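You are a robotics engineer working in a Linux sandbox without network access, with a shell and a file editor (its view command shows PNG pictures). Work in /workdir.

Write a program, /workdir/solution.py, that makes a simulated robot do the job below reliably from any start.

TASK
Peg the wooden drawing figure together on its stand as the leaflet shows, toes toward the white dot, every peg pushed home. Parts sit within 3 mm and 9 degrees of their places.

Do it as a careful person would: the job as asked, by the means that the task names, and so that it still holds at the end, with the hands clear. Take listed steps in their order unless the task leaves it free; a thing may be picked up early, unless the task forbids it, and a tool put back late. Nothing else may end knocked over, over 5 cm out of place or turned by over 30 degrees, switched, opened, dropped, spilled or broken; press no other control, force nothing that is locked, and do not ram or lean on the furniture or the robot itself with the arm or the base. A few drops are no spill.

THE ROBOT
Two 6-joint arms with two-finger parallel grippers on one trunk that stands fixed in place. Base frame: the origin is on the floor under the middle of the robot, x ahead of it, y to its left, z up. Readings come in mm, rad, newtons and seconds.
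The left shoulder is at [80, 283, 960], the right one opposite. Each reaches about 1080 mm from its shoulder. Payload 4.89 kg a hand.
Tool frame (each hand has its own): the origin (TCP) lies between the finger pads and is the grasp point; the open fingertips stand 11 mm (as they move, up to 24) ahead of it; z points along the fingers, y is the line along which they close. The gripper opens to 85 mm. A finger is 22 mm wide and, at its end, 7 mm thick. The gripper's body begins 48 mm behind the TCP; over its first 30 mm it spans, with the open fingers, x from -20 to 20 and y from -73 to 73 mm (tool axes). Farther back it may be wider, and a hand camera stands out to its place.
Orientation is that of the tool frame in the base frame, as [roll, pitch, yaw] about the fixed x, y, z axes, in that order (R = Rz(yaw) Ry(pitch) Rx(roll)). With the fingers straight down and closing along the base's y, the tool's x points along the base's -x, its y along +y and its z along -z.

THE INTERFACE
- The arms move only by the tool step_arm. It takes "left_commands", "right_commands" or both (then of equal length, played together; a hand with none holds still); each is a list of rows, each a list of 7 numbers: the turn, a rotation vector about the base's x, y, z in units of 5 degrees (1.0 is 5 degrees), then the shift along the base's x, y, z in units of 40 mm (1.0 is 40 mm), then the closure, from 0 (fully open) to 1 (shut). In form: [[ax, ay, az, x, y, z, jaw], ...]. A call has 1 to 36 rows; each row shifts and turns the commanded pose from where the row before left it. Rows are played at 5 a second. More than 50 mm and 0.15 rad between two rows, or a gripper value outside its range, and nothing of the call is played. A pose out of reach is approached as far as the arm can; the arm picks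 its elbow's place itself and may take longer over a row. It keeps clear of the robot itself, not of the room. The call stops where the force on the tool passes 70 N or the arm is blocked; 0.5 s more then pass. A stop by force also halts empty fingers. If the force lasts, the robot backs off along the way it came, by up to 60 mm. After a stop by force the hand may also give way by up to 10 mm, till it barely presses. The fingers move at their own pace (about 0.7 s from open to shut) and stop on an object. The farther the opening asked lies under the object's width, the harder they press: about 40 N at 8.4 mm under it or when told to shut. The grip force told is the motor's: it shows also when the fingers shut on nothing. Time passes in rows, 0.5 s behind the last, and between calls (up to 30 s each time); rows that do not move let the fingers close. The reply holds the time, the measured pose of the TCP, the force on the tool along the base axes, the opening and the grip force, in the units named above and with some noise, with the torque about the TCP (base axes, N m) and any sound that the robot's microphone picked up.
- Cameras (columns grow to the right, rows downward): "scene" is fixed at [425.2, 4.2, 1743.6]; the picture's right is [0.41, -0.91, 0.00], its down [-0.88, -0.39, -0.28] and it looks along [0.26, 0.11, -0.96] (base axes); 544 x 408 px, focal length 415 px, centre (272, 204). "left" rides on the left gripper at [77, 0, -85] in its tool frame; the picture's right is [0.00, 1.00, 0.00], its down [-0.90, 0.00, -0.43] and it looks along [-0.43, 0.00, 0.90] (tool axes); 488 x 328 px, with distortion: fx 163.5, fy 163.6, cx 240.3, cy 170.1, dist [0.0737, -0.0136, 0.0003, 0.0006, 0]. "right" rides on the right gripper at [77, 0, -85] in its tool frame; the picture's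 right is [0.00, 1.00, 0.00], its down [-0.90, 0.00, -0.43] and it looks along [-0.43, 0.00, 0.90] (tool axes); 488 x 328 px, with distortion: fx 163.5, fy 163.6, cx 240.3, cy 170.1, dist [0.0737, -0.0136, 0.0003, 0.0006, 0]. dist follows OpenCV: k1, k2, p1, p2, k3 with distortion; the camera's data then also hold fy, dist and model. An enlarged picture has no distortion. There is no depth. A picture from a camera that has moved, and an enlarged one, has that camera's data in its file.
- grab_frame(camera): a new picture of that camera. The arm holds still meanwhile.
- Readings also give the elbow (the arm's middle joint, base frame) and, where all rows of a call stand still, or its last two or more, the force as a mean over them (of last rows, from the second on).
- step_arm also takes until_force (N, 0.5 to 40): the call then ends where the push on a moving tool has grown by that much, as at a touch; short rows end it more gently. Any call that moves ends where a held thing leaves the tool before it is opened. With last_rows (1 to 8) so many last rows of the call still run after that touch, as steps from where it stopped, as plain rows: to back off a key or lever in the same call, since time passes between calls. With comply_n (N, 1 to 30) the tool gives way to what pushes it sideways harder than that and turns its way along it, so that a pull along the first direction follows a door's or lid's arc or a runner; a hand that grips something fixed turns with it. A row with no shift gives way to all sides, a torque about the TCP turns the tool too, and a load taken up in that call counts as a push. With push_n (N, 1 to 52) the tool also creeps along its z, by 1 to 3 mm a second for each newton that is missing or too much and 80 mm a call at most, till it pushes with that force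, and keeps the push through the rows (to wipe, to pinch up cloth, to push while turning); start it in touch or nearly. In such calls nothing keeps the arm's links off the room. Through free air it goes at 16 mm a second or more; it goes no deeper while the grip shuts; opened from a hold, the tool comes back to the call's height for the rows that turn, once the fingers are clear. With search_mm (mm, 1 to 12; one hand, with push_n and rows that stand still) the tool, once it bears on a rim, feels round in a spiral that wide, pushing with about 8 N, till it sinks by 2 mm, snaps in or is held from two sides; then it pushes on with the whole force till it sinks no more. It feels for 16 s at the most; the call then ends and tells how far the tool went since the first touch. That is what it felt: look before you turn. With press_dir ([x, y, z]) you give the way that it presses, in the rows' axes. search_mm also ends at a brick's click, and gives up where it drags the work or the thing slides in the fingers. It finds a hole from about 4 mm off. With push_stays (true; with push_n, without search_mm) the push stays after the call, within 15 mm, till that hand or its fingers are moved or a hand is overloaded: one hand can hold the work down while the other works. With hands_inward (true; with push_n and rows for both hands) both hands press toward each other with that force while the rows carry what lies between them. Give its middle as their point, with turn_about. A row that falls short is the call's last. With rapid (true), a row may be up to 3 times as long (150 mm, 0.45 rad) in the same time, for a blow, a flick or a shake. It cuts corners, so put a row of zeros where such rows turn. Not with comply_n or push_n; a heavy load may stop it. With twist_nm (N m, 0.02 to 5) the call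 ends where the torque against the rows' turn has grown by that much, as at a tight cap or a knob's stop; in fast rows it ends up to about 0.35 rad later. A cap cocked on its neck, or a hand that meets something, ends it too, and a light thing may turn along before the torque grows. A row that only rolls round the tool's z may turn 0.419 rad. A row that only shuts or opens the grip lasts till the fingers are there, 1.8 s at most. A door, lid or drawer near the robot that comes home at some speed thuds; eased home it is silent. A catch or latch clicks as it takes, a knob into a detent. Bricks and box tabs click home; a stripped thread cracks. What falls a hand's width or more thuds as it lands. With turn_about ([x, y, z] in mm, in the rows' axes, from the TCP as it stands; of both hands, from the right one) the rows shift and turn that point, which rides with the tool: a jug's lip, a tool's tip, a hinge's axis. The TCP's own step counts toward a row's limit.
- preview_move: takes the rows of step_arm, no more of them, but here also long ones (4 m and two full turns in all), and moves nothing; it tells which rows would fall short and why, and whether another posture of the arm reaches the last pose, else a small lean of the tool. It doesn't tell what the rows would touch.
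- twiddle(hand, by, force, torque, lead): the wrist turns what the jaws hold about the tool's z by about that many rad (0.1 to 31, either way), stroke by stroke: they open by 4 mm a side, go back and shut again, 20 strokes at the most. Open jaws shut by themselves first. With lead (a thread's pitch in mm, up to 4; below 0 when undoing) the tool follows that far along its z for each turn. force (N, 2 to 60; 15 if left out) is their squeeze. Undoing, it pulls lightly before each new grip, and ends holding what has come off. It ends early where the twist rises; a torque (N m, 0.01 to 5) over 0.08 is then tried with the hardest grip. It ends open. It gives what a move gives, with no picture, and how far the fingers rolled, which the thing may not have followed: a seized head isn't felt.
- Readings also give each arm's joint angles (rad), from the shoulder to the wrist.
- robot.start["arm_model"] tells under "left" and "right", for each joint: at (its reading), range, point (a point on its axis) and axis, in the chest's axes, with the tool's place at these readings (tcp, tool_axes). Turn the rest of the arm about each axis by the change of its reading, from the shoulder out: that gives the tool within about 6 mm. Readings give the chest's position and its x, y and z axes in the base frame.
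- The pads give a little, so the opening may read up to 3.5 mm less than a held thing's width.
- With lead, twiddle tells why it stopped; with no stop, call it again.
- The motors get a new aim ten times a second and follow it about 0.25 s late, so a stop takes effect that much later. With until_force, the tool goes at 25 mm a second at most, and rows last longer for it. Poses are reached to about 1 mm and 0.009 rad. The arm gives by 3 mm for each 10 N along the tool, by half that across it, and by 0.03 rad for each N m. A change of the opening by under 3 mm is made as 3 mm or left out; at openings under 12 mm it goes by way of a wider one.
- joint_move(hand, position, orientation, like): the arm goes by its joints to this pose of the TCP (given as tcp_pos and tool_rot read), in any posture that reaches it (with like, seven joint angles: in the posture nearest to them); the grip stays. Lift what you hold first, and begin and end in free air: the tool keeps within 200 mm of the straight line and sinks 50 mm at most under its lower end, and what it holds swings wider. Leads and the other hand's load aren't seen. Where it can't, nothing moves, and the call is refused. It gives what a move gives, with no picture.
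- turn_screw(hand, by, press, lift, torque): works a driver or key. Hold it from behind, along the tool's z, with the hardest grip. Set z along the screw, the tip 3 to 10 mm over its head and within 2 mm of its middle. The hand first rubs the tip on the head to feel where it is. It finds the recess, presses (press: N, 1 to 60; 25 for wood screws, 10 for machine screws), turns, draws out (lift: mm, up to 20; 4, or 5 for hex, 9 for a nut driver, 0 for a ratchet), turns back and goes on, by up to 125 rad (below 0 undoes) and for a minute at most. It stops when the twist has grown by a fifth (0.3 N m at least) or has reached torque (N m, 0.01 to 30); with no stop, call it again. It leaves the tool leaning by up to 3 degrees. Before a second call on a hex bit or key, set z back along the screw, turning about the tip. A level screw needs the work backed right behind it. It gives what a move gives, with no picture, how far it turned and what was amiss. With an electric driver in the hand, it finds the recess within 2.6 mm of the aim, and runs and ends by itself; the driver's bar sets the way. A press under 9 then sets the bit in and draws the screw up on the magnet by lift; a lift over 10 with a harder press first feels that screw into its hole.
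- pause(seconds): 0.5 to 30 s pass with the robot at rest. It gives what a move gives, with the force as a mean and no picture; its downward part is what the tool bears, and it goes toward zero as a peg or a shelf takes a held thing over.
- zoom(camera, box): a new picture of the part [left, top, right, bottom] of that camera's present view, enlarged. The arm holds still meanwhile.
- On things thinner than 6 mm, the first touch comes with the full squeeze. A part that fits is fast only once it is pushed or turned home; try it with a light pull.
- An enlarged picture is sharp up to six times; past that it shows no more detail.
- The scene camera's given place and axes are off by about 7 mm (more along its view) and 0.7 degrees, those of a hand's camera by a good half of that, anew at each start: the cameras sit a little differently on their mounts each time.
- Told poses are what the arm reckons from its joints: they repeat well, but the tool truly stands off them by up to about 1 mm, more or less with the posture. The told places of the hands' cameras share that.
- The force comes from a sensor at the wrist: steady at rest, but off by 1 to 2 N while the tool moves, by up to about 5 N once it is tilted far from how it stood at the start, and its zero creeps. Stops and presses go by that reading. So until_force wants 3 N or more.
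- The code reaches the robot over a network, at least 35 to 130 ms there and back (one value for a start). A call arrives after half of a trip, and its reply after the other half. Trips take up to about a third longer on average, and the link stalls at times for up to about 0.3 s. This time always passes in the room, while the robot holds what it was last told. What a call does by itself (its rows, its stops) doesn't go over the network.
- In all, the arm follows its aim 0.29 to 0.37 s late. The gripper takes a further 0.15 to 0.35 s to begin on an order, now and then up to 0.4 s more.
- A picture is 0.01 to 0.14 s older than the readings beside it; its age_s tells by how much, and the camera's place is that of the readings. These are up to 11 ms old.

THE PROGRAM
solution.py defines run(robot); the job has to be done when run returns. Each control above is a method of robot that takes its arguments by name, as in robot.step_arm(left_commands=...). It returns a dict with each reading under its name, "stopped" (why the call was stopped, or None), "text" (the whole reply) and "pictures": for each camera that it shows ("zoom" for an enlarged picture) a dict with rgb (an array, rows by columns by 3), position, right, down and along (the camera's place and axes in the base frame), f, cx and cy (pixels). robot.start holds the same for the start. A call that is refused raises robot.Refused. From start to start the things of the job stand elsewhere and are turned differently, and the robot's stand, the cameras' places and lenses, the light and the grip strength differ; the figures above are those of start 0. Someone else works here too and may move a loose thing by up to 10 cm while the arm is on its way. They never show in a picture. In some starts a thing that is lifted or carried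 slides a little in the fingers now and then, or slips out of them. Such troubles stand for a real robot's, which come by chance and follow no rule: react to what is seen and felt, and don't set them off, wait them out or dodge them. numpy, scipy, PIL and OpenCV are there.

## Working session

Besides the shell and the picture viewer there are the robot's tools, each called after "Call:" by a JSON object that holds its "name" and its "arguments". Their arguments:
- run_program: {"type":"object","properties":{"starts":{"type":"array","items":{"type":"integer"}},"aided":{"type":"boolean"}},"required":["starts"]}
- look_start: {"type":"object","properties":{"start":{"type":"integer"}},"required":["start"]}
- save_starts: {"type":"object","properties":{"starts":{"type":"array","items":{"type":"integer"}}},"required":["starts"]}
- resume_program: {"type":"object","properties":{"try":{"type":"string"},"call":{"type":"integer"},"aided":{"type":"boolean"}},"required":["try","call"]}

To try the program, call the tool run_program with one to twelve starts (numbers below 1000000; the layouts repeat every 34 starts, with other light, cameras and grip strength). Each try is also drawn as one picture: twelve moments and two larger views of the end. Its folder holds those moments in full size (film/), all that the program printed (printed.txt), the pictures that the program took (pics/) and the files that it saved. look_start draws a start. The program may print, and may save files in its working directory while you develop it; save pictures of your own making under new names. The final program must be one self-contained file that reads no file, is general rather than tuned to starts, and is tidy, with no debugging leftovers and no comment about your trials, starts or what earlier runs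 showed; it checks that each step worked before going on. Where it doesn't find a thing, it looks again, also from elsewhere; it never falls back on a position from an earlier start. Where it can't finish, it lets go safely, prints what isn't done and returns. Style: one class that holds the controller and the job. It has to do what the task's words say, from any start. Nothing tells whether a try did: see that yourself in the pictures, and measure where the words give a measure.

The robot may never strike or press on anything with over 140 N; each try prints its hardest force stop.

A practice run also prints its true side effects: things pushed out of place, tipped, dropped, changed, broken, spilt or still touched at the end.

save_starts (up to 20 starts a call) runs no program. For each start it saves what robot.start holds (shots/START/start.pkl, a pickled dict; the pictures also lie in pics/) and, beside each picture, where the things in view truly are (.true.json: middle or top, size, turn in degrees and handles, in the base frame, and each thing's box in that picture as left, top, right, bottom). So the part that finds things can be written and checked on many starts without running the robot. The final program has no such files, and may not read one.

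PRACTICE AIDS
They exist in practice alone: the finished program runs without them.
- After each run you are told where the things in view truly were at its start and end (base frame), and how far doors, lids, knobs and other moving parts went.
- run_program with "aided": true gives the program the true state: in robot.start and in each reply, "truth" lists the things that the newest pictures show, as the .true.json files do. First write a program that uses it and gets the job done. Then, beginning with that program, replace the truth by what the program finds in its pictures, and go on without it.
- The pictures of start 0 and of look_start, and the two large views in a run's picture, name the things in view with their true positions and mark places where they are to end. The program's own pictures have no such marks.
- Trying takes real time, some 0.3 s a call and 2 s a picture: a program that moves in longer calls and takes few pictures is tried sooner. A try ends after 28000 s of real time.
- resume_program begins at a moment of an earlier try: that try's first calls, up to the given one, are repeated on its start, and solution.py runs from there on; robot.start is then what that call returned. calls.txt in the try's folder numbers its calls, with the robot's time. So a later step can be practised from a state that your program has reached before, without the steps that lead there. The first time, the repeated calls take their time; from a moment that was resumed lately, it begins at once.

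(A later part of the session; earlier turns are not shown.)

```bash
cd /workdir && cat dev/p7_job.py
```

```text
    # ------------------------------------------------------------ close looks

    def eye(self, hand):
        return (self.tool(hand) @ self.mount(hand))[:3, 3]

    def close_up(self, hand, bodies, around=None, within=45.0, margin=10.0, most=2):
        """A picture of the bodies, or of as much of them as lies so near to the point around."""
        points = np.concatenate([apply(body.T, thinned(body.shape.skin, 5)) for body in bodies])
        if around is not None:
            points = points[norm(points - around) < within]
        return self.photo(hand, (points[:, None] + margin * np.r_[np.eye(3), -np.eye(3)]).reshape(-1, 3), 6.0, most)

    def go_and_watch(self, hand, targets, axis, earlier=(), subjects=(), distances=(150, 200, 270)):
        """Takes the camera to where it sees the targets from the side of the axis, and not as from earlier eyes."""
        centre = targets.mean(0)
        spots = grid(rad(np.arange(0, 360, 15)), rad([5, 17, 30, 43, 58]), distances)
        ways = bearing(spots[:, 0], spots[:, 1])
        eyes = centre + spots[:, 2:] * ways
        knowledge = (np.eye(3) - ways[:, :, None] * ways[:, None]) * (distances[0] / spots[:, 2, None, None]) ** 2
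        for way in (unit(eye - centre) for eye in earlier):
            knowledge += np.eye(3) - np.outer(way, way)
        costs = np.sqrt(np.trace(inv(knowledge + 0.05 * np.eye(3)), axis1=1, axis2=2)) * (1.2 if len(earlier) else 0.2)
        costs += 2 * (ways @ axis - 0.35) ** 2 + 1.5 * ramp(eyes[:, 2] - self.table, 110, 60)
        other = OTHER[hand]
        costs += 2.5 * (sight_clearance(eyes, targets, *arm_balls(other, self.joints(other), self.gap(other))) < 0.5).mean(1)
        tree = self.room(without=subjects).cloud.coarse
        lines = centre + np.linspace(0.15, 1, 40)[:, None] * (eyes - centre)[:, None]
        costs += 1.5 * ramp(tree.query(lines, distance_upper_bound=10)[0].min(1), 10, 3)
        roomy = tree.query(eyes, distance_upper_bound=50)[0] > 40
        keep = np.argsort(costs + 9 * ~roomy + 2 * ramp(norm(eyes - [60, 420 * SIDE[hand], 960]), 950, 1100))[:150]
        return self.go_to_first(hand, self.vantages(hand, eyes[keep], costs[keep], targets, (0, -22, 22), self.gap(hand))[0], 14)

    def carried_by(self, body):
        """The body and all of the figure that rests on it."""
        bodies = [body]
        for other in self.figure[1:]:
            if any(among(parent, bodies) for parent in other.parents):
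                bodies.append(other)
        return bodies

    def play_in_figure(self, shifts=1.5):
        """For fit: how the stand may slide, and how each part may wobble on its peg."""
        groups = [(self.figure, leeway([0.1, 0.1, 0.3], [shifts, shifts, 0.6]), ORIGIN)]
        below_hips = ("foot", "shin", "thigh")
        for body in self.figure[1:]:
            bodies = [one for one in self.carried_by(body) if (one.kind in below_hips) == (body.kind in below_hips)]
            aside = 1.0 if body.kind == "pelvis" else 0.2
            turns = [0.7, 0.7, 0.01 if body.shape.fold == 0 else 2.5 if body.kind in ("chest", "hand") else 0.7]
            groups.append((bodies, leeway(turns, [aside, aside, 0.3], body.T[:3, :3]), ORIGIN))
        return groups

    def fit_scene(self, views, part, turns=3.0, shifts=1.5, reaches=(4, 3, 2, 1.5, 1, 0.7, 0.5)):
        """Fits the figure and one more part to the views; the first view sets the frame."""
        fit(self.play_in_figure() + [loosely(part, turns, shifts)], views, reaches, self.bodies(),
            [([view], leeway(0.08, 0.7)) for view in views[1:]])

    def held_part(self, hand):
        """The part in the hand, at its present pose."""
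        part, seat = self.held[hand]
        part.T = self.tool(hand) @ seat
        return part

    def note_seat(self, hand):
        part = self.held[hand][0]
        self.held[hand] = (part, inv(self.tool(hand)) @ part.T)

    def find_in_hand(self, grip, views):
        """Fits the held part to the views, also where it has slid or turned between the pads."""
        part, tool = self.held_part(grip.hand), self.tool(grip.hand)
        if self.gap(grip.hand) < 3:
            raise Setback(f"the {part.kind} slipped out of the {grip.hand} hand")
        group, before = ([part], leeway([3, 6, 3], [2, 0.5, 2], tool[:3, :3]), grip.hold.contact), part.T
        fit([group], views, (3, 2, 1.5, 1, 0.7), self.bodies())
        found = [(match(part, views, self.bodies(), 0.5), part.T)]
        if found[0][0] < 0.6:
            for turn, x, z in grid(rad(np.r_[-80:81:10]), (-6, 0, 6), (-5, 0, 5, 10)):
                if abs(turn) + np.hypot(x, z) / 10 < 1.5:
                    twist = np.r_[turn * tool[:3, 1], tool[:3, :3] @ [x, 0, z]]
                    part.T = nudged(before, twist, point(before, grip.hold.contact))
                    fit([group], views, (3.5, 2.5, 1.5, 1), self.bodies())
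                    found.append((match(part, views, self.bodies(), 0.5) - 0.12, part.T))
        sureness, part.T = max(found, key=lambda entry: entry[0])
        if sureness < 0.3:
            part.T = before
        self.note_seat(grip.hand)
        return sureness

    # ------------------------------------------------------------ taking and leaving

    def roomy_opening(self, grip, tool):
        """The opening that leaves the fingers most room at this pose of the tool, both inside and out."""
        room, q = self.room(without=[grip.part]), inverse(grip.hand, tool @ shift(-np.outer([0, 10, 25], Z)))[0]
        openings = np.minimum(grip.hold.width + np.array([16, 12, 9, 7, PLAY]), OPEN)
        outside = np.array([self.clearance(grip.hand, q, opening, room).min() for opening in openings])
        return openings[np.argmax(outside > np.minimum(outside.max() - 0.3, (openings - grip.hold.width) / 2))]

    def take(self, grip):
        """Picks the part up, after a look whether it is still there."""
        hand, part, hold = grip.hand, grip.part, grip.hold
        part.T = grip.source
        opening = self.roomy_opening(grip, part.T @ hold.tool)
        self.travel(OTHER[hand], PARKED)
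        if self.gap(hand) > opening + 3:
            self.set_fingers(hand, opening)
        self.travel(hand, inverse(hand, part.T @ hold.tool @ shift(-BACK_OFF * Z))[0])
        self.set_fingers(hand, opening)
        self.rest()
        view = self.close_up(hand, [part])
        fit([loosely(part, 2, 1)], [view], (2, 1.5, 1, 0.7), self.bodies())
        met, seen = evidence(part, [view], self.bodies(), 0.6)[0]
        self.log("look", part, view, met / (seen + 5), grip.source)
        if met < 0.45 * (seen - 10) and norm(middle(part) - self.doubted) > 3:
            self.doubted = middle(part)
            self.lose(part)
            raise Setback(f"the {part.kind} is not where it was")
        goal = part.T @ hold.tool
        back_off = goal @ shift(-BACK_OFF * Z)
        self.arrive(hand, back_off)
        blocked = self.line(hand, goal, 6, until_force=5)
        if not blocked:
            self.arrive(hand, goal)
            self.set_fingers(hand, 0)
            self.rest()
        if blocked or not -4.5 < self.gap(hand) - hold.width < 2.5 or self.gap(hand) < 3:
            self.log("miss", blocked, self.gap(hand), hold.width)
            self.set_fingers(hand, max(opening, self.gap(hand) + PLAY))
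            self.line(hand, back_off, 8)
            self.lose(part)
            raise Setback(f"the {hand} hand did not get hold of the {part.kind}")
        self.forget(part)
        self.held[hand], self.grip = (part, inv(self.tool(hand)) @ part.T), grip
        if self.line(hand, shift(LIFT * Z) @ self.tool(hand), 5):
            raise Setback(f"the {part.kind} could not be lifted")

    def lose(self, part):
        self.forget(part)
        self.last_seen.append(middle(part))

    def carry(self, grip):
        """Brings the held part to over its target; if it has slid on the way, the target is chosen anew."""
        hand, room = grip.hand, self.room()
        for _ in range(3):
            seat = self.held[hand][1]
            q, slack = inverse(hand, shift(np.outer([45, 32, LIFT], grip.site.way_out)) @ grip.target @ inv(seat))
            roomy = (slack > 0.05) & (self.clearance(hand, q, self.gap(hand), room, self.load(hand)) > 8)
            self.travel(hand, q[roomy.argmax() if roomy.any() else -1])
            self.rest()
            view = self.close_up(hand, [self.held_part(hand)], margin=14)
            sureness = self.find_in_hand(grip, [view])
            self.log("held", grip.part, view, sureness, self.tool(hand) @ seat)
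            if self.sits_as_planned(grip):
                return
            again = self.best_grip(grip.part, None, grip.site, self.present_hold(grip))
            if not np.isfinite(again.cost):
                break
            grip.hold, grip.target = again.hold, again.target
        raise Setback(f"the {grip.part.kind} has slid too far in the fingers")

    def sits_as_planned(self, grip):
        change = grip.hold.tool @ self.held[grip.hand][1]
        return norm(turn_between(np.eye(4), change)) < rad(7) and norm(point(change, grip.hold.contact) - grip.hold.contact) < 3

    def present_hold(self, grip):
        """The one way in which the part is held now, for each hand's list of holds."""
        holds, seat = HOLDS[grip.part.kind][:1].copy(), self.held[grip.hand][1]
        holds[0] = inv(seat), self.gap(grip.hand) + 0.5, point(inv(seat), point(inv(grip.hold.tool), grip.hold.contact)), 0
        return {grip.hand: holds, OTHER[grip.hand]: holds[:0]}

    def let_go(self, grip):
        hand = grip.hand
        self.held_part(hand)
        self.set_fingers(hand, self.roomy_opening(grip, self.tool(hand)))
        self.held[hand] = None
        self.line(hand, self.tool(hand) @ shift(-BACK_OFF * Z), 6)
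        self.rest()

    def lay_down(self, grip):
        """Puts the held part down at the grip's target, on the board."""
        self.carry(grip)
        hand, part = grip.hand, grip.part
        goal = grip.target @ inv(self.held[hand][1])
        self.arrive(hand, shift(6 * Z) @ goal, 8)
        self.line(hand, shift(-0.8 * Z) @ goal, 1.5, until_force=3)
        self.let_go(grip)
        self.loose.append(part)
        fit([loosely(part, 6, 3)], [self.close_up(hand, [part])], (4, 3, 2, 1, 0.7), self.bodies())

    # ------------------------------------------------------------ pegging

    def look_at_joint(self, grip, hands):
        centre = self.socket(grip)[:3, 3] + 8 * grip.site.way_out
        return [self.close_up(hand, self.figure + [grip.part], centre, *((45, 8, 2) if hand == grip.hand else (85, 8, 4)))
                for hand in hands]

    def socket(self, grip):
        """Where the part belongs, by the present poses of the parts that take it."""
        ways = [parent.T @ offset for parent, offset in zip(grip.parents, grip.offsets)]
        if len(ways) == 1:
            return ways[0]
        tops = [point(parent.T, parent.shape.sockets[0][:3, 3]) for parent in grip.parents]
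        x = unit(tops[1] - tops[0]) * np.sign((tops[1] - tops[0]) @ ways[0][:3, 0])
        y = unit(cross(Z, x))
        return frame(np.stack([x, y, cross(x, y)], 1), np.mean(tops, 0))

    def misfit(self, grip):
        """How the part stands off its socket: sideways at the peg's tip, outward, and turned."""
        off = inv(self.socket(grip)) @ grip.part.T
        turn = angle_between(off[:3, 2], Z) if grip.part.shape.fold == 0 else norm(turn_between(np.eye(4), off))
        return norm(point(off, -PEG * Z)[:2]), off[2, 3], turn

    def sight(self, grip):
        """Measures the held part against its socket, from as many sides as it takes."""
        hand, part, watcher = grip.hand, self.held_part(grip.hand), OTHER[grip.hand]
        socket = self.socket(grip)
        targets = apply(socket, grid((-4, 4), (-4, 4), (-1, 5, 12)))
        views = self.look_at_joint(grip, [hand])
        for _ in range(3):
            if not self.go_and_watch(watcher, targets, socket[:3, 2], [view.T[:3, 3] for view in views], grip.parents):
                break
            views += self.look_at_joint(grip, [watcher])
            self.find_in_hand(grip, views)
            self.fit_scene(views, part)
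            self.note_seat(hand)
            scene = self.bodies() + [part]
            proofs = [sum(evidence(body, views, scene, 0.5) for body in bodies) for bodies in ([part], grip.parents)]
            good = [(proof[:, 0] > 12) & (proof[:, 0] > 0.4 * proof[:, 1]) for proof in proofs]
            self.log("sight", grip, views, proofs)
            rays = unit(np.array([view.T[:3, 3] for view in views]) - socket[:3, 3])
            if all(norm(cross(rays[some][:, None], rays[some])).max(initial=0) > 0.5 for some in good):
                return
        if len(views) > 1 and not good[1].any():
            self.figure_in_doubt = True
        if len(views) < 2 or not (good[0] & good[1])[1:].any():
            raise Setback(f"the {part.kind} and its hole cannot be made out")

    def seated(self, grip):
        """The tool's pose at which the held part is in its socket."""
        return self.socket(grip) @ inv(self.held[grip.hand][1])

    def push_home(self, grip):
        """Pushes the held part into its socket; if it does not go in, draws it back and tells so."""
        hand, axis = grip.hand, self.socket(grip)[:3, 2]
        upright = axis[2] > 0.95
        goal = self.seated(grip)
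        self.arrive(hand, shift((PEG + 2.5) * axis) @ goal, 5)
        for _ in range(3):
            stopped = self.line(hand, shift(-(1.6 if upright else 0.9) * axis) @ goal, 1.6, until_force=4)
            self.rest()
            part = self.held_part(hand)
            views = self.look_at_joint(grip, [hand, OTHER[hand]])
            self.fit_scene(views, part, 2, 1)
            self.note_seat(hand)
            aside, out, _ = self.misfit(grip)
            self.log("depth", grip, views, stopped, (self.tool(hand) - goal)[:3, 3] @ axis)
            if aside < 1.8 and out < 0.9:
                return True
            if aside > 1.8 or out > 7:
                break
            goal = self.seated(grip)
        self.line(hand, shift((LIFT - max(out, 0)) * axis) @ self.tool(hand), 3)
        return False

    def square_up(self, grip):
        """With the held part pegged in, turns the chest to face as the stand does."""
        chest = next((body for body in self.figure + [grip.part] if body.kind == "chest"), None)
        if grip.part.kind in ("chest", "upper arm", "forearm", "hand"):
            across = self.stand.T[:2, :2].T @ chest.T[:2, 0]
            turn = -np.arctan(across[1] / across[0])
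            self.log("square", np.degrees(turn))
            if abs(turn) > rad(0.5):
                motion = nudged(np.eye(4), np.r_[turn * Z, 0, 0, 0], chest.T[:3, 3])
                self.line(grip.hand, motion @ self.tool(grip.hand), 1.5)
                for body in self.carried_by(chest) if chest is not grip.part else ():
                    body.T = motion @ body.T

    def peg_in(self, grip):
        """Brings the held part to the figure, pegs it in, lets go and checks that it sits."""
        hand, part = grip.hand, grip.part
        self.carry(grip)
        for _ in range(3):
            grip.offsets = [inv(parent.T) @ grip.target for parent in grip.parents]
            self.arrive(hand, shift(17 * grip.site.way_out) @ self.seated(grip), 8)
            self.sight(grip)
            if self.push_home(grip):
                break
            grip.target = self.socket(grip)
        else:
            raise Setback(f"the {part.kind} does not go into its hole")
        for chances in (2, 1, 0):
            self.square_up(grip)
            gripped = self.tool(hand) @ inv(part.T) if False else inv(self.held[hand][1])
            self.let_go(grip)
            views = self.look_at_joint(grip, [hand, OTHER[hand]])
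            self.fit_scene(views, part)
            aside, out, turn = self.misfit(grip)
            sureness = match(part, views, self.bodies(), 0.5)
            self.log("seat", grip, views, sureness)
            if sureness < 0.35 or aside > 2.5 or out > 8:
                self.figure_in_doubt = True
                break
            if out < 1.2 and turn < rad(5) or not chances:
                break
            self.line(hand, part.T @ gripped, 5)
            self.set_fingers(hand, 0)
            self.held[hand] = (part, inv(self.tool(hand)) @ part.T)
            self.line(hand, self.seated(grip) @ shift(0 * Z), 1.5, until_force=4)
            self.held_part(hand)
        if part.shape.fold == 0:
            model = grip.parents[0].T @ grip.upright
            part.T = frame((swing(model[:3, 2], part.T[:3, 2]) @ model)[:3, :3], part.T[:3, 3])
        part.parents, part.offset = grip.parents, grip.upright
        self.figure.append(part)

    # ------------------------------------------------------------ the job

    def next_step(self):
        placed = [body.kind for body in self.figure]
        return next(((kind, parent) for kind, count, parent in STEPS if placed.count(kind) < count), None)

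    def find_missing(self, needed):
        """Looks for parts that went missing; gives up only if none of the needed kind turns up."""
        while self.last_seen:
            around = self.last_seen.pop()
            if self.missing():
                self.search(around)
        for _ in range(3):
            if needed in self.missing():
                self.search()
        if not any(part.kind == needed for part in self.loose):
            raise LookupError(f"no {needed} was found")

    def add(self, kind, parent):
        """Pegs one part of the kind into the figure, or first puts one where it can be gripped for that."""
        self.find_missing(kind)
        grip = self.choose(kind, parent)
        self.log("grip", grip)
        if np.isfinite(grip.cost):
            grip.upright = inv(grip.parents[0].T) @ grip.socket
            self.take(grip)
            self.peg_in(grip)
        else:
            detour = self.plan_detour(grip.part, grip.site)
            self.log("detour", detour)
            if detour is None:
                self.lose(grip.part)
                raise Setback(f"there is no way to grip the {kind}")
            self.take(detour)
            self.lay_down(detour)

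    def recover(self):
        """Gets both hands empty and out of the way."""
        for hand in SIDE:
            if self.held[hand]:
                self.rest()
                part = self.held_part(hand)
                if self.gap(hand) < 3:
                    self.held[hand] = None
                    self.lose(part)
                    self.figure_in_doubt = True
                    continue
                self.travel(OTHER[hand], PARKED)
                self.find_in_hand(self.grip, [self.close_up(hand, [part], margin=14)])
                grip = self.plan_rest(part, None, self.present_hold(self.grip))
                if grip is None:
                    raise Setback(f"there is no place to put the {part.kind} down")
                self.lay_down(grip)
        for hand in SIDE:
            self.travel(hand, PARKED)
```

```bash
cd /workdir && cat dev/p5_robot.py
```

```text
# ---------------------------------------------------------------- the controller and the job

PLAY = 5.0                      # by how much the fingers open wider than a part, at the least
BACK_OFF = 50.0                 # how far from a part the open hand begins and ends its straight way
LIFT = 20.0                     # how far over its place a held part begins and ends its straight way
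UNSURVEYED = 110.0              # how high the arms stay over the table till it is surveyed
TIGHT = 1.0                     # the least gap that the fingers leave to other things


class Builder:
    """Finds the parts with the hands' cameras and pegs them together in the leaflet's order."""

    def __init__(self, robot):
        self.robot = robot
        self.readings = {}
        self.note(robot.start)
        self.lens = {hand: robot.start["pictures"][hand] for hand in SIDE}
        self.told_mount = {hand: inv(self.tool(hand)) @ camera_pose(self.lens[hand]) for hand in SIDE}
        self.mount_error = {hand: np.eye(4) for hand in SIDE}
        self.gains = {hand: np.ones(3) for hand in SIDE}
        self.closure = {hand: 0.0 for hand in SIDE}
        self.held = {hand: None for hand in SIDE}       # (part, its pose in the tool's axes)
        self.random = np.random.default_rng(0)
        self.table = TABLE_GUESS
        self.board = None                               # the pose of the felt board's top
        self.clutter = None                             # spots on the table that other things cover
        self.racks = []
        self.furniture = grid([REGION[1, 0] - 20], np.arange(-600, 700, 20), self.table + np.arange(0, 330, 20))
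        self.stand = None
        self.figure = []                                # the stand and all that is pegged on it
        self.loose = []
        self.last_seen = []                             # where parts were when they went missing

    # ------------------------------------------------------------ state

    def note(self, reply):
        self.readings.update({key: value for key, value in reply.items() if key != "pictures"})
        return reply

    def tool(self, hand):
        return frame(Rotation.from_euler("xyz", self.readings[hand + "_tool_rot"]).as_matrix(),
                     self.readings[hand + "_tcp_pos"])

    def joints(self, hand):
        return inverse(hand, self.tool(hand))[0]

    def gap(self, hand):
        return float(np.clip(self.readings[hand + "_finger_gap"], 0, OPEN))

    def mount(self, hand):
        return self.told_mount[hand] @ self.mount_error[hand]

    def load(self, hand):
        if self.held[hand] is None:
            return None
        part, seat = self.held[hand]
        return apply(seat, thinned(part.shape.skin, 7))

    def balls(self, hand):
        return arm_balls(hand, self.joints(hand), self.gap(hand), self.load(hand))

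    def bodies(self):
        return self.figure + self.loose + self.racks

    # ------------------------------------------------------------ keeping clear

    def room(self, hand=None, without=(), extra=()):
        """What there is to keep clear of; with the other arm, if the hand is named."""
        bodies = [body for body in self.bodies() if not among(body, without)] + list(extra)
        points = np.concatenate([self.furniture] + [apply(body.T, body.shape.skin) for body in bodies])
        centres, radii = self.balls(OTHER[hand]) if hand else (np.zeros((0, 3)), np.zeros(0))
        return SimpleNamespace(cloud=make_cloud(points), centres=centres, radii=radii)

    def clearance(self, hand, q, gap, room, load=None, enough=30.0):
        """The least distance, up to enough, between the arm at joint angles (n, 6) and the room."""
        if len(q) > 300:
            return np.concatenate([self.clearance(hand, q[k:k + 300], gap, room, load, enough)
                                   for k in range(0, len(q), 300)])
        centres, radii = arm_balls(hand, q, gap, load)
        heights = centres[..., 2] - radii - self.table
        if self.board is None:
            heights -= UNSURVEYED
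        else:
            low = heights < enough + BOARD_HEIGHT + RACK_HEIGHT
            heights[low] -= ground(self.board, self.stand, centres[low], 1.5) - self.table
        least = cloud_gaps(room.cloud, centres, radii, np.minimum(heights.min(1), enough))
        least = np.minimum(least, ball_gaps(centres, radii, room.centres, room.radii) - 6)
        wrist = (radii > 20) & (radii < 46)
        forearm = radii == 52
        own = norm(centres[:, wrist, None] - centres[:, None, forearm]) - radii[wrist, None] - 52
        return np.minimum(least, 4 * own.min((1, 2)))

    def route(self, hand, goal, room):
        """Joint angles to pass through on a free way to the joint angles goal, or None."""
        start, gap, load = self.joints(hand), self.gap(hand), self.load(hand)
        ends = np.stack([start, goal])
        at_ends = self.clearance(hand, ends, gap, room, load)
        tips = forward(hand, ends)[0][:, :3, 3]

        def free_part(a, b):
            """How far from a toward b the way is free, and whether that is all of it."""
            steps = int(np.abs(b - a) @ [900, 900, 600, 350, 280, 120] / 14) + 2
            q = np.linspace(a, b, steps)[1:]
            away = norm(forward(hand, q)[0][:, None, :3, 3] - tips)
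            needed = np.minimum((at_ends - 1.5 + 0.12 * away).min(1), 24)
            blocked = self.clearance(hand, q, gap, room, load) < needed
            return (q[blocked.argmax() - 2] if blocked.argmax() > 1 else None, False) if blocked.any() else (b, True)

        if free_part(start, goal)[1]:
            return [goal]
        trees = [[[start]], [[goal]]]
        for attempt in range(240):
            growing, waiting = trees[attempt % 2], trees[1 - attempt % 2]
            base = forward(hand, growing[self.random.integers(len(growing))][-1])[0]
            away = unit(Z - base[:3, 2] - 0.3 * X + self.random.normal(0, 0.1 + attempt / 80, 3))
            target, slack = inverse(hand, shift(away * self.random.uniform(50, 160)) @ base)
            if slack < 0 or attempt % 10 > 7:
                share = self.random.uniform(0, 1, 6)
                target = np.clip(0.5 * (start * share + goal * (1 - share) + PARKED)
                                 + self.random.normal(0, 0.4, 6), JOINT_LOW, JOINT_HIGH)
            branch = min(growing, key=lambda way: norm(way[-1] - target))
            reached, _ = free_part(branch[-1], target)
            if reached is None:
                continue
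            growing.append(branch + [reached])
            for branch in sorted(waiting, key=lambda way: norm(way[-1] - reached))[:2]:
                if free_part(reached, branch[-1])[1]:
                    way = (growing[-1] + branch[::-1])[::-1 if attempt % 2 else 1]
                    short = [0]
                    while short[-1] < len(way) - 1:
                        short.append(next((k for k in range(len(way) - 1, short[-1] + 1, -1)
                                           if free_part(way[short[-1]], way[k])[1]), short[-1] + 1))
                    return [way[k] for k in short[1:]]
        return None

    # ------------------------------------------------------------ moving

    def play(self, hand, poses, **options):
        """Takes the tool through the poses, one row each; tells why it stopped early, or None."""
        poses = np.concatenate([self.tool(hand)[None], poses])
        rows = np.c_[turn_between(poses[:-1], poses[1:]) / rad(5), np.diff(poses[:, :3, 3], axis=0) / 40,
                     np.full(len(poses) - 1, self.closure[hand])]
        for first in range(0, len(rows), 36):
            reply = self.note(self.robot.step_arm(**{hand + "_commands": rows[first:first + 36].tolist()}, **options))
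            if reply["stopped"]:
                return reply["stopped"]
        return None

    def line(self, hand, goal, step=20.0, **options):
        """Moves the tool straight to goal, by step mm a row at most."""
        start = self.tool(hand)
        twist = np.r_[turn_between(start, goal), goal[:3, 3] - start[:3, 3]]
        count = int(max(norm(twist[:3]) / 0.1, norm(twist[3:]) / step)) + 1
        return self.play(hand, nudged(start, np.linspace(0, 1, count + 1)[1:, None] * twist, start[:3, 3]), **options)

    def travel(self, hand, goal):
        """Moves the arm round all that is known to the joint angles goal, parking the other if need be."""
        if np.abs(goal - self.joints(hand)).max() < 0.02:
            return
        crowded = ball_gaps(*arm_balls(hand, goal[None], self.gap(hand), self.load(hand)), *self.balls(OTHER[hand]))[0] < 18
        way = None if crowded else self.route(hand, goal, self.room(hand))
        if way is None and self.held[OTHER[hand]] is None and norm(self.joints(OTHER[hand]) - PARKED) > 0.1:
            self.travel(OTHER[hand], PARKED)
            way = self.route(hand, goal, self.room(hand))
        if way is None:
            raise Setback(f"no free way for the {hand} arm")
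        for stop in way:
            start = self.joints(hand)
            fine = forward(hand, np.linspace(start, stop, 41))[0]
            pace = max(norm(turn_between(fine[:-1], fine[1:])).max() / 0.14,
                       norm(np.diff(fine[:, :3, 3], axis=0)).max() / 46, np.abs(stop - start).max() / 40 / 0.17)
            stopped = self.play(hand, forward(hand, np.linspace(start, stop, int(40 * pace) + 2)[1:])[0])
            if stopped:
                raise Setback(f"the {hand} arm was stopped on its way: {stopped}")
            if norm(self.tool(hand)[:3, 3] - fine[-1, :3, 3]) > 5:
                raise Setback(f"the {hand} arm fell short of its goal")

    def arrive(self, hand, goal, step=12.0):
        """Moves the tool straight to goal, and corrects what it then is off."""
        for _ in range(3):
            stopped = self.line(hand, goal, step)
            if stopped:
                raise Setback(f"the {hand} arm was stopped: {stopped}")
            if norm(self.tool(hand)[:3, 3] - goal[:3, 3]) < 0.4:
                break

    def set_fingers(self, hand, opening):
        self.closure[hand] = float(np.clip(1 - opening / OPEN, 0, 1))
        self.play(hand, self.tool(hand)[None])

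    def rest(self, seconds=0.5):
        self.note(self.robot.pause(seconds=seconds))

    # ------------------------------------------------------------ looking

    def photo(self, hand, points, zoom=6.0, most=1):
        """One picture of the points, put together from up to most enlarged ones."""
        lens = self.lens[hand]
        size = np.array(lens["rgb"].shape[1::-1], float)
        local = apply(inv(self.tool(hand) @ self.mount(hand)), points)
        rays = np.clip(local[:, :2] / np.maximum(local[:, 2:], 1), -FIELD, FIELD)
        low, high = rays.min(0), rays.max(0)
        while True:
            window = size / lens["f"] / zoom
            counts = np.ceil((high - low) / window / 0.95).clip(1).astype(int)
            if counts.prod() <= most or zoom <= 1:
                break
            zoom = max(zoom / 1.04, 1)
        tiles = []
        for index in grid(*map(np.arange, counts)):
            centre = (low + high) / 2 + (index - (counts - 1) / 2) * window * 0.95
            corners = centre + window * grid((-0.5, 0.5), (-0.5, 0.5))
            squares = (corners ** 2).sum(1, keepdims=True).clip(0, 3)
            corners = corners * (1 + lens["dist"][0] * squares + lens["dist"][1] * squares ** 2)
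            corners = corners * lens["f"] + [lens["cx"], lens["cy"]]
            box = np.r_[corners.min(0).clip(0, size - 20), corners.max(0).clip(20, size)]
            tiles.append(self.robot.zoom(camera=hand, box=box.tolist())["pictures"]["zoom"])
        view = stitch(tiles, self.gains[hand])
        view.hand, view.tool = hand, view.T @ inv(self.told_mount[hand])
        view.T = view.T @ self.mount_error[hand]
        for arm in SIDE:
            blank_out(view, *arm_balls(arm, self.joints(arm), self.gap(arm)))
        return view

    def vantages(self, hand, eyes, costs, targets, aside=(0,), gap=OPEN, weights=None):
        """Reachable tool poses with the camera at one of the eyes and the targets in view, the best first."""
        ways = grid((-8, 8, 22), aside, np.arange(0, 360, 30))
        looks = unit(np.c_[-np.tan(rad(ways[:, 0])), np.tan(rad(ways[:, 1])), np.ones(len(ways))])
        leans = np.stack([spin(rad(roll) * Z) @ swing(look, Z) for look, roll in zip(looks, ways[:, 2])])
        sights = np.stack([swing(Z, unit(unit(targets - eye).mean(0))) for eye in eyes])
        tools = (shift(eyes) @ sights)[:, None] @ leans @ shift(-self.mount(hand)[:3, 3])
        seen = self.in_view(hand, tools[:1].reshape(-1, 4, 4) if len(targets) < 20 else tools.reshape(-1, 4, 4), targets, gap)
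        costs = (costs[:, None] + 4 * (1 - np.average(seen, 1, weights).reshape(-1, len(ways)))).ravel()
        q, slack = inverse(hand, tools.reshape(-1, 4, 4))
        costs = costs + 0.12 * np.abs(q - self.joints(hand)).max(1) + 0.3 * ramp(slack, 0.3, 0)
        order = np.argsort(costs)
        return q[order[slack[order] > 0.02]], costs[order[slack[order] > 0.02]]

    def in_view(self, hand, tools, targets, gap):
        """Which targets the hand's camera sees past its own gripper, for each tool pose."""
        mount, balls = self.mount(hand), gripper_balls(gap)
        balls = balls[(balls[:, 3] > 3) & (balls[:, 2] > -100)]
        local = apply(inv(tools), targets).reshape(-1, 3)
        rays = apply(inv(mount), local)
        seen = (np.abs(rays[:, :2]) < 0.97 * FIELD * rays[:, 2:]).all(1)
        seen[seen] = sight_clearance(mount[:3, 3], local[seen], balls[balls[:, 0] < 40, :3], balls[balls[:, 0] < 40, 3]) > 1
        return seen.reshape(len(tools), -1)

    def go_to_first(self, hand, choices, margin=18.0):
        """Travels to the first of the joint angles that is clear of everything; False if there is none."""
        room, failures = self.room(hand), 0
        for first in range(0, min(len(choices), 1500), 50):
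            batch = choices[first:first + 50]
            for q in batch[self.clearance(hand, batch, self.gap(hand), room, self.load(hand)) > margin][:2]:
                try:
                    self.travel(hand, q)
                    self.rest()
                    return True
                except Setback:
                    failures += 1
                    if failures > 2:
                        return False
        return False

    # ------------------------------------------------------------ finding the stand, calibrating

    def locate_stand(self):
        """Looks for the stand from above the table's near edge, from ever other places."""
        targets = grid(np.linspace(*REGION[:, 0], 5), np.linspace(-300, 300, 7), [self.table])
        for hand, x, y in itertools.chain(*[[("left", x, y), ("right", x, -y)]
                                            for x, y in ((560, 90), (700, 250), (640, 0))]):
            eye = np.array([[x, y, self.table + 370.0]])
            if self.go_to_first(hand, self.vantages(hand, eye, np.zeros(1), targets + y * Y)[0]):
                view = self.photo(hand, targets + y * Y, 1.8, 2)
                stand = find_stand(view, REGION, self.table + BOARD_HEIGHT + STAND_HEIGHT)
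                if stand is not None:
                    return stand
            self.travel(hand, PARKED)
        raise Setback("the stand was not found")

    def calibrate(self):
        """Finds the stand and, from many views of it, how each camera truly sits on its hand."""
        guess = self.locate_stand().T[:3, 3]
        around = np.stack([guess[:2] - 100, guess[:2] + 100])
        targets = guess + 78 * CIRCLE[::4]
        views, stands = [], []
        for hand in sorted(SIDE, key=lambda one: -norm(self.joints(one) - PARKED)):
            for azimuth, elevation, distance, roll in CALIBRATION_VIEWS:
                s = SIDE[hand]
                spread = grid((-15, 0, 15), (-8, 0, 8))
                eyes = guess + distance * bearing(rad(s * azimuth + spread[:, 0]), rad(elevation + spread[:, 1]))
                q, costs = self.vantages(hand, eyes, norm(spread) / 100, targets)
                if self.go_to_first(hand, q[np.argsort(costs + 0.6 * np.abs(q[:, 5] - rad(roll)))]):
                    view = self.photo(hand, targets)
                    stand = find_stand(view, around, guess[2])
                    if stand is not None:
                        views.append(view)
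                        stands.append(stand)
            self.travel(hand, PARKED)
        by_hand = {hand: [view for view in views if view.hand == hand] for hand in SIDE}
        if min(map(len, by_hand.values())) < 4:
            raise Setback("too few clear views of the stand")
        system = np.concatenate([np.c_[np.eye(3), -view.T[:3, :3] * (view.hand == "left"),
                                       -view.T[:3, :3] * (view.hand == "right")] for view in views])
        rough = np.linalg.lstsq(system, np.concatenate([stand.T[:3, 3] for stand in stands]), rcond=None)[0]
        for view in views:
            view.T = view.T @ shift(rough[3:6] if view.hand == "left" else rough[6:])
        toes = np.median([stand.T[:2, 1] for stand in stands], 0)
        self.stand = thing("stand", shift(rough[:3]) @ spin(np.arctan2(-toes[0], toes[1]) * Z))
        fit([loosely(self.stand, [0.01, 0.01, 5], 5)], views, (4, 3, 2, 1.5, 1, 1),
            mounts=[(by_hand[hand], leeway(0.5, 5)) for hand in SIDE])
        if match(self.stand, views, within=1.0) < 0.55:
            raise Setback("the views of the stand do not agree")
        felt = self.stand.T[:3, 3] - STAND_HEIGHT * Z + 72 * CIRCLE
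        for hand, seen in by_hand.items():
            self.mount_error[hand] = inv(seen[0].tool @ self.told_mount[hand]) @ seen[0].T
            colours = np.concatenate([sample(view.image, project(view, felt)[None])[0] for view in seen]) + 1
            grey = np.median(colours / colours.mean(1, keepdims=True), 0)
            self.gains[hand] = np.clip(grey.max() / grey, 1, 1.6)
        self.figure = [self.stand]
        self.table = self.stand.T[2, 3] - STAND_HEIGHT - BOARD_HEIGHT
        return views

    # ------------------------------------------------------------ surveying

    def scan(self, stations, region):
        """Pictures of the region's part of the table, taken from about each of the stations."""
        spots = grid(*[np.linspace(low, high, int((high - low) / 60) + 2) for low, high in region.T], [self.table])
        views, times_seen = [], np.zeros(len(spots))
        for station in stations:
            hand = "left" if station[1] > 0 else "right"
            eyes = station + grid((0, -40, -90), (0, -30, 30), (0, 50))
            near = norm(spots - station) < 1.8 * (station[2] - self.table)
            if near.sum() < 2:
                continue
            self.travel(OTHER[hand], PARKED)
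            choices = self.vantages(hand, eyes, norm(eyes - station) / 100, spots[near], (0, -20, 20),
                                    weights=0.6 ** times_seen[near])[0]
            if self.go_to_first(hand, choices):
                near &= self.in_view(hand, self.tool(hand)[None], spots, self.gap(hand))[0]
                if near.any():
                    views.append(self.photo(hand, np.r_[spots[near], spots[near] + 50 * Z], 3.0, 9))
                    times_seen += near
        return views

    def survey(self, earlier):
        """Finds the board, what stands round it and the parts; makes the calibration finer on the way."""
        across = self.stand.T[1, 3]
        region = np.array([[REGION[0, 0], across - 520], [REGION[1, 0] - 20, across + 450]])
        views = self.scan(STATIONS + [0, across, self.table], region)
        _, self.racks = find_board(views, region, self.table)
        every = earlier + views
        groups = [(bodies, leeway([0.01, 0.01, 1], 3), ORIGIN) for bodies in (self.racks, self.figure)]
        fit(groups, every, (2, 1.5, 1, 1),
            mounts=[([view for view in every if view.hand == hand], leeway(0.5, 3)) for hand in SIDE])
        for view in views:
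            self.mount_error[view.hand] = inv(view.tool @ self.told_mount[view.hand]) @ view.T
        fit(groups, every, (1.5, 1, 0.7), mounts=[([view], leeway(0.06, 0.5)) for view in every])
        self.board = self.racks[0].T @ shift(-RACK_PLACES[0])
        self.table = self.board[2, 3] - BOARD_HEIGHT
        self.furniture, self.clutter = find_clutter(views, self.board)
        self.take_stock(views, self.board[:2, 3] + AROUND_BOARD)
        return views

    def missing(self):
        """The kinds of the parts, with repeats, that are neither in the figure nor found."""
        known = [body.kind for body in self.figure + self.loose + [load[0] for load in self.held.values() if load]]
        return [kind for kind, count, _ in STEPS for _ in range(count - known.count(kind))]

    def take_stock(self, views, region):
        """Forgets the loose parts that the views do not bear out, and finds the missing ones in the region."""
        for part in list(self.loose):
            close = nearest_views(views, middle(part), 7)
            if len(close) > 3:
                fit([loosely(part, 3, 1)], close, (1.5, 1), self.bodies())
                if match(part, close, self.bodies(), 0.6) < 0.5:
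                    self.forget(part)
        if self.missing():
            self.loose += find_parts(views, region, self.missing(), self.bodies(), self.board, self.clutter, self.random)

    def forget(self, part):
        self.loose = [other for other in self.loose if other is not part]

    def search(self, around=None):
        """Looks for the missing parts round a point, or all over the table; each time from other places."""
        region = self.board[:2, 3] + AROUND_BOARD
        if around is None:
            stations = STATIONS + [0, self.board[1, 3], self.table] + self.random.uniform(-35, 35, STATIONS.shape)
        else:
            around = np.clip(around[:2], *region)
            region = np.clip(around + [[-150], [150]], *(region + [[-20], [60]]))
            angles = self.random.uniform(0, 1) + np.arange(7) * 2 * np.pi / 7
            stations = np.append(around, self.table + 240) + 140 * bearing(angles)
        views = self.scan(sorted(stations, key=lambda station: station[1] > 0), region)
        fit([(self.racks, leeway(0.01, 0.05), ORIGIN)], views, (2, 1.5, 1), self.bodies(),
            [([view], leeway(0.06, 0.5)) for view in views])
        self.take_stock(views, region)
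```

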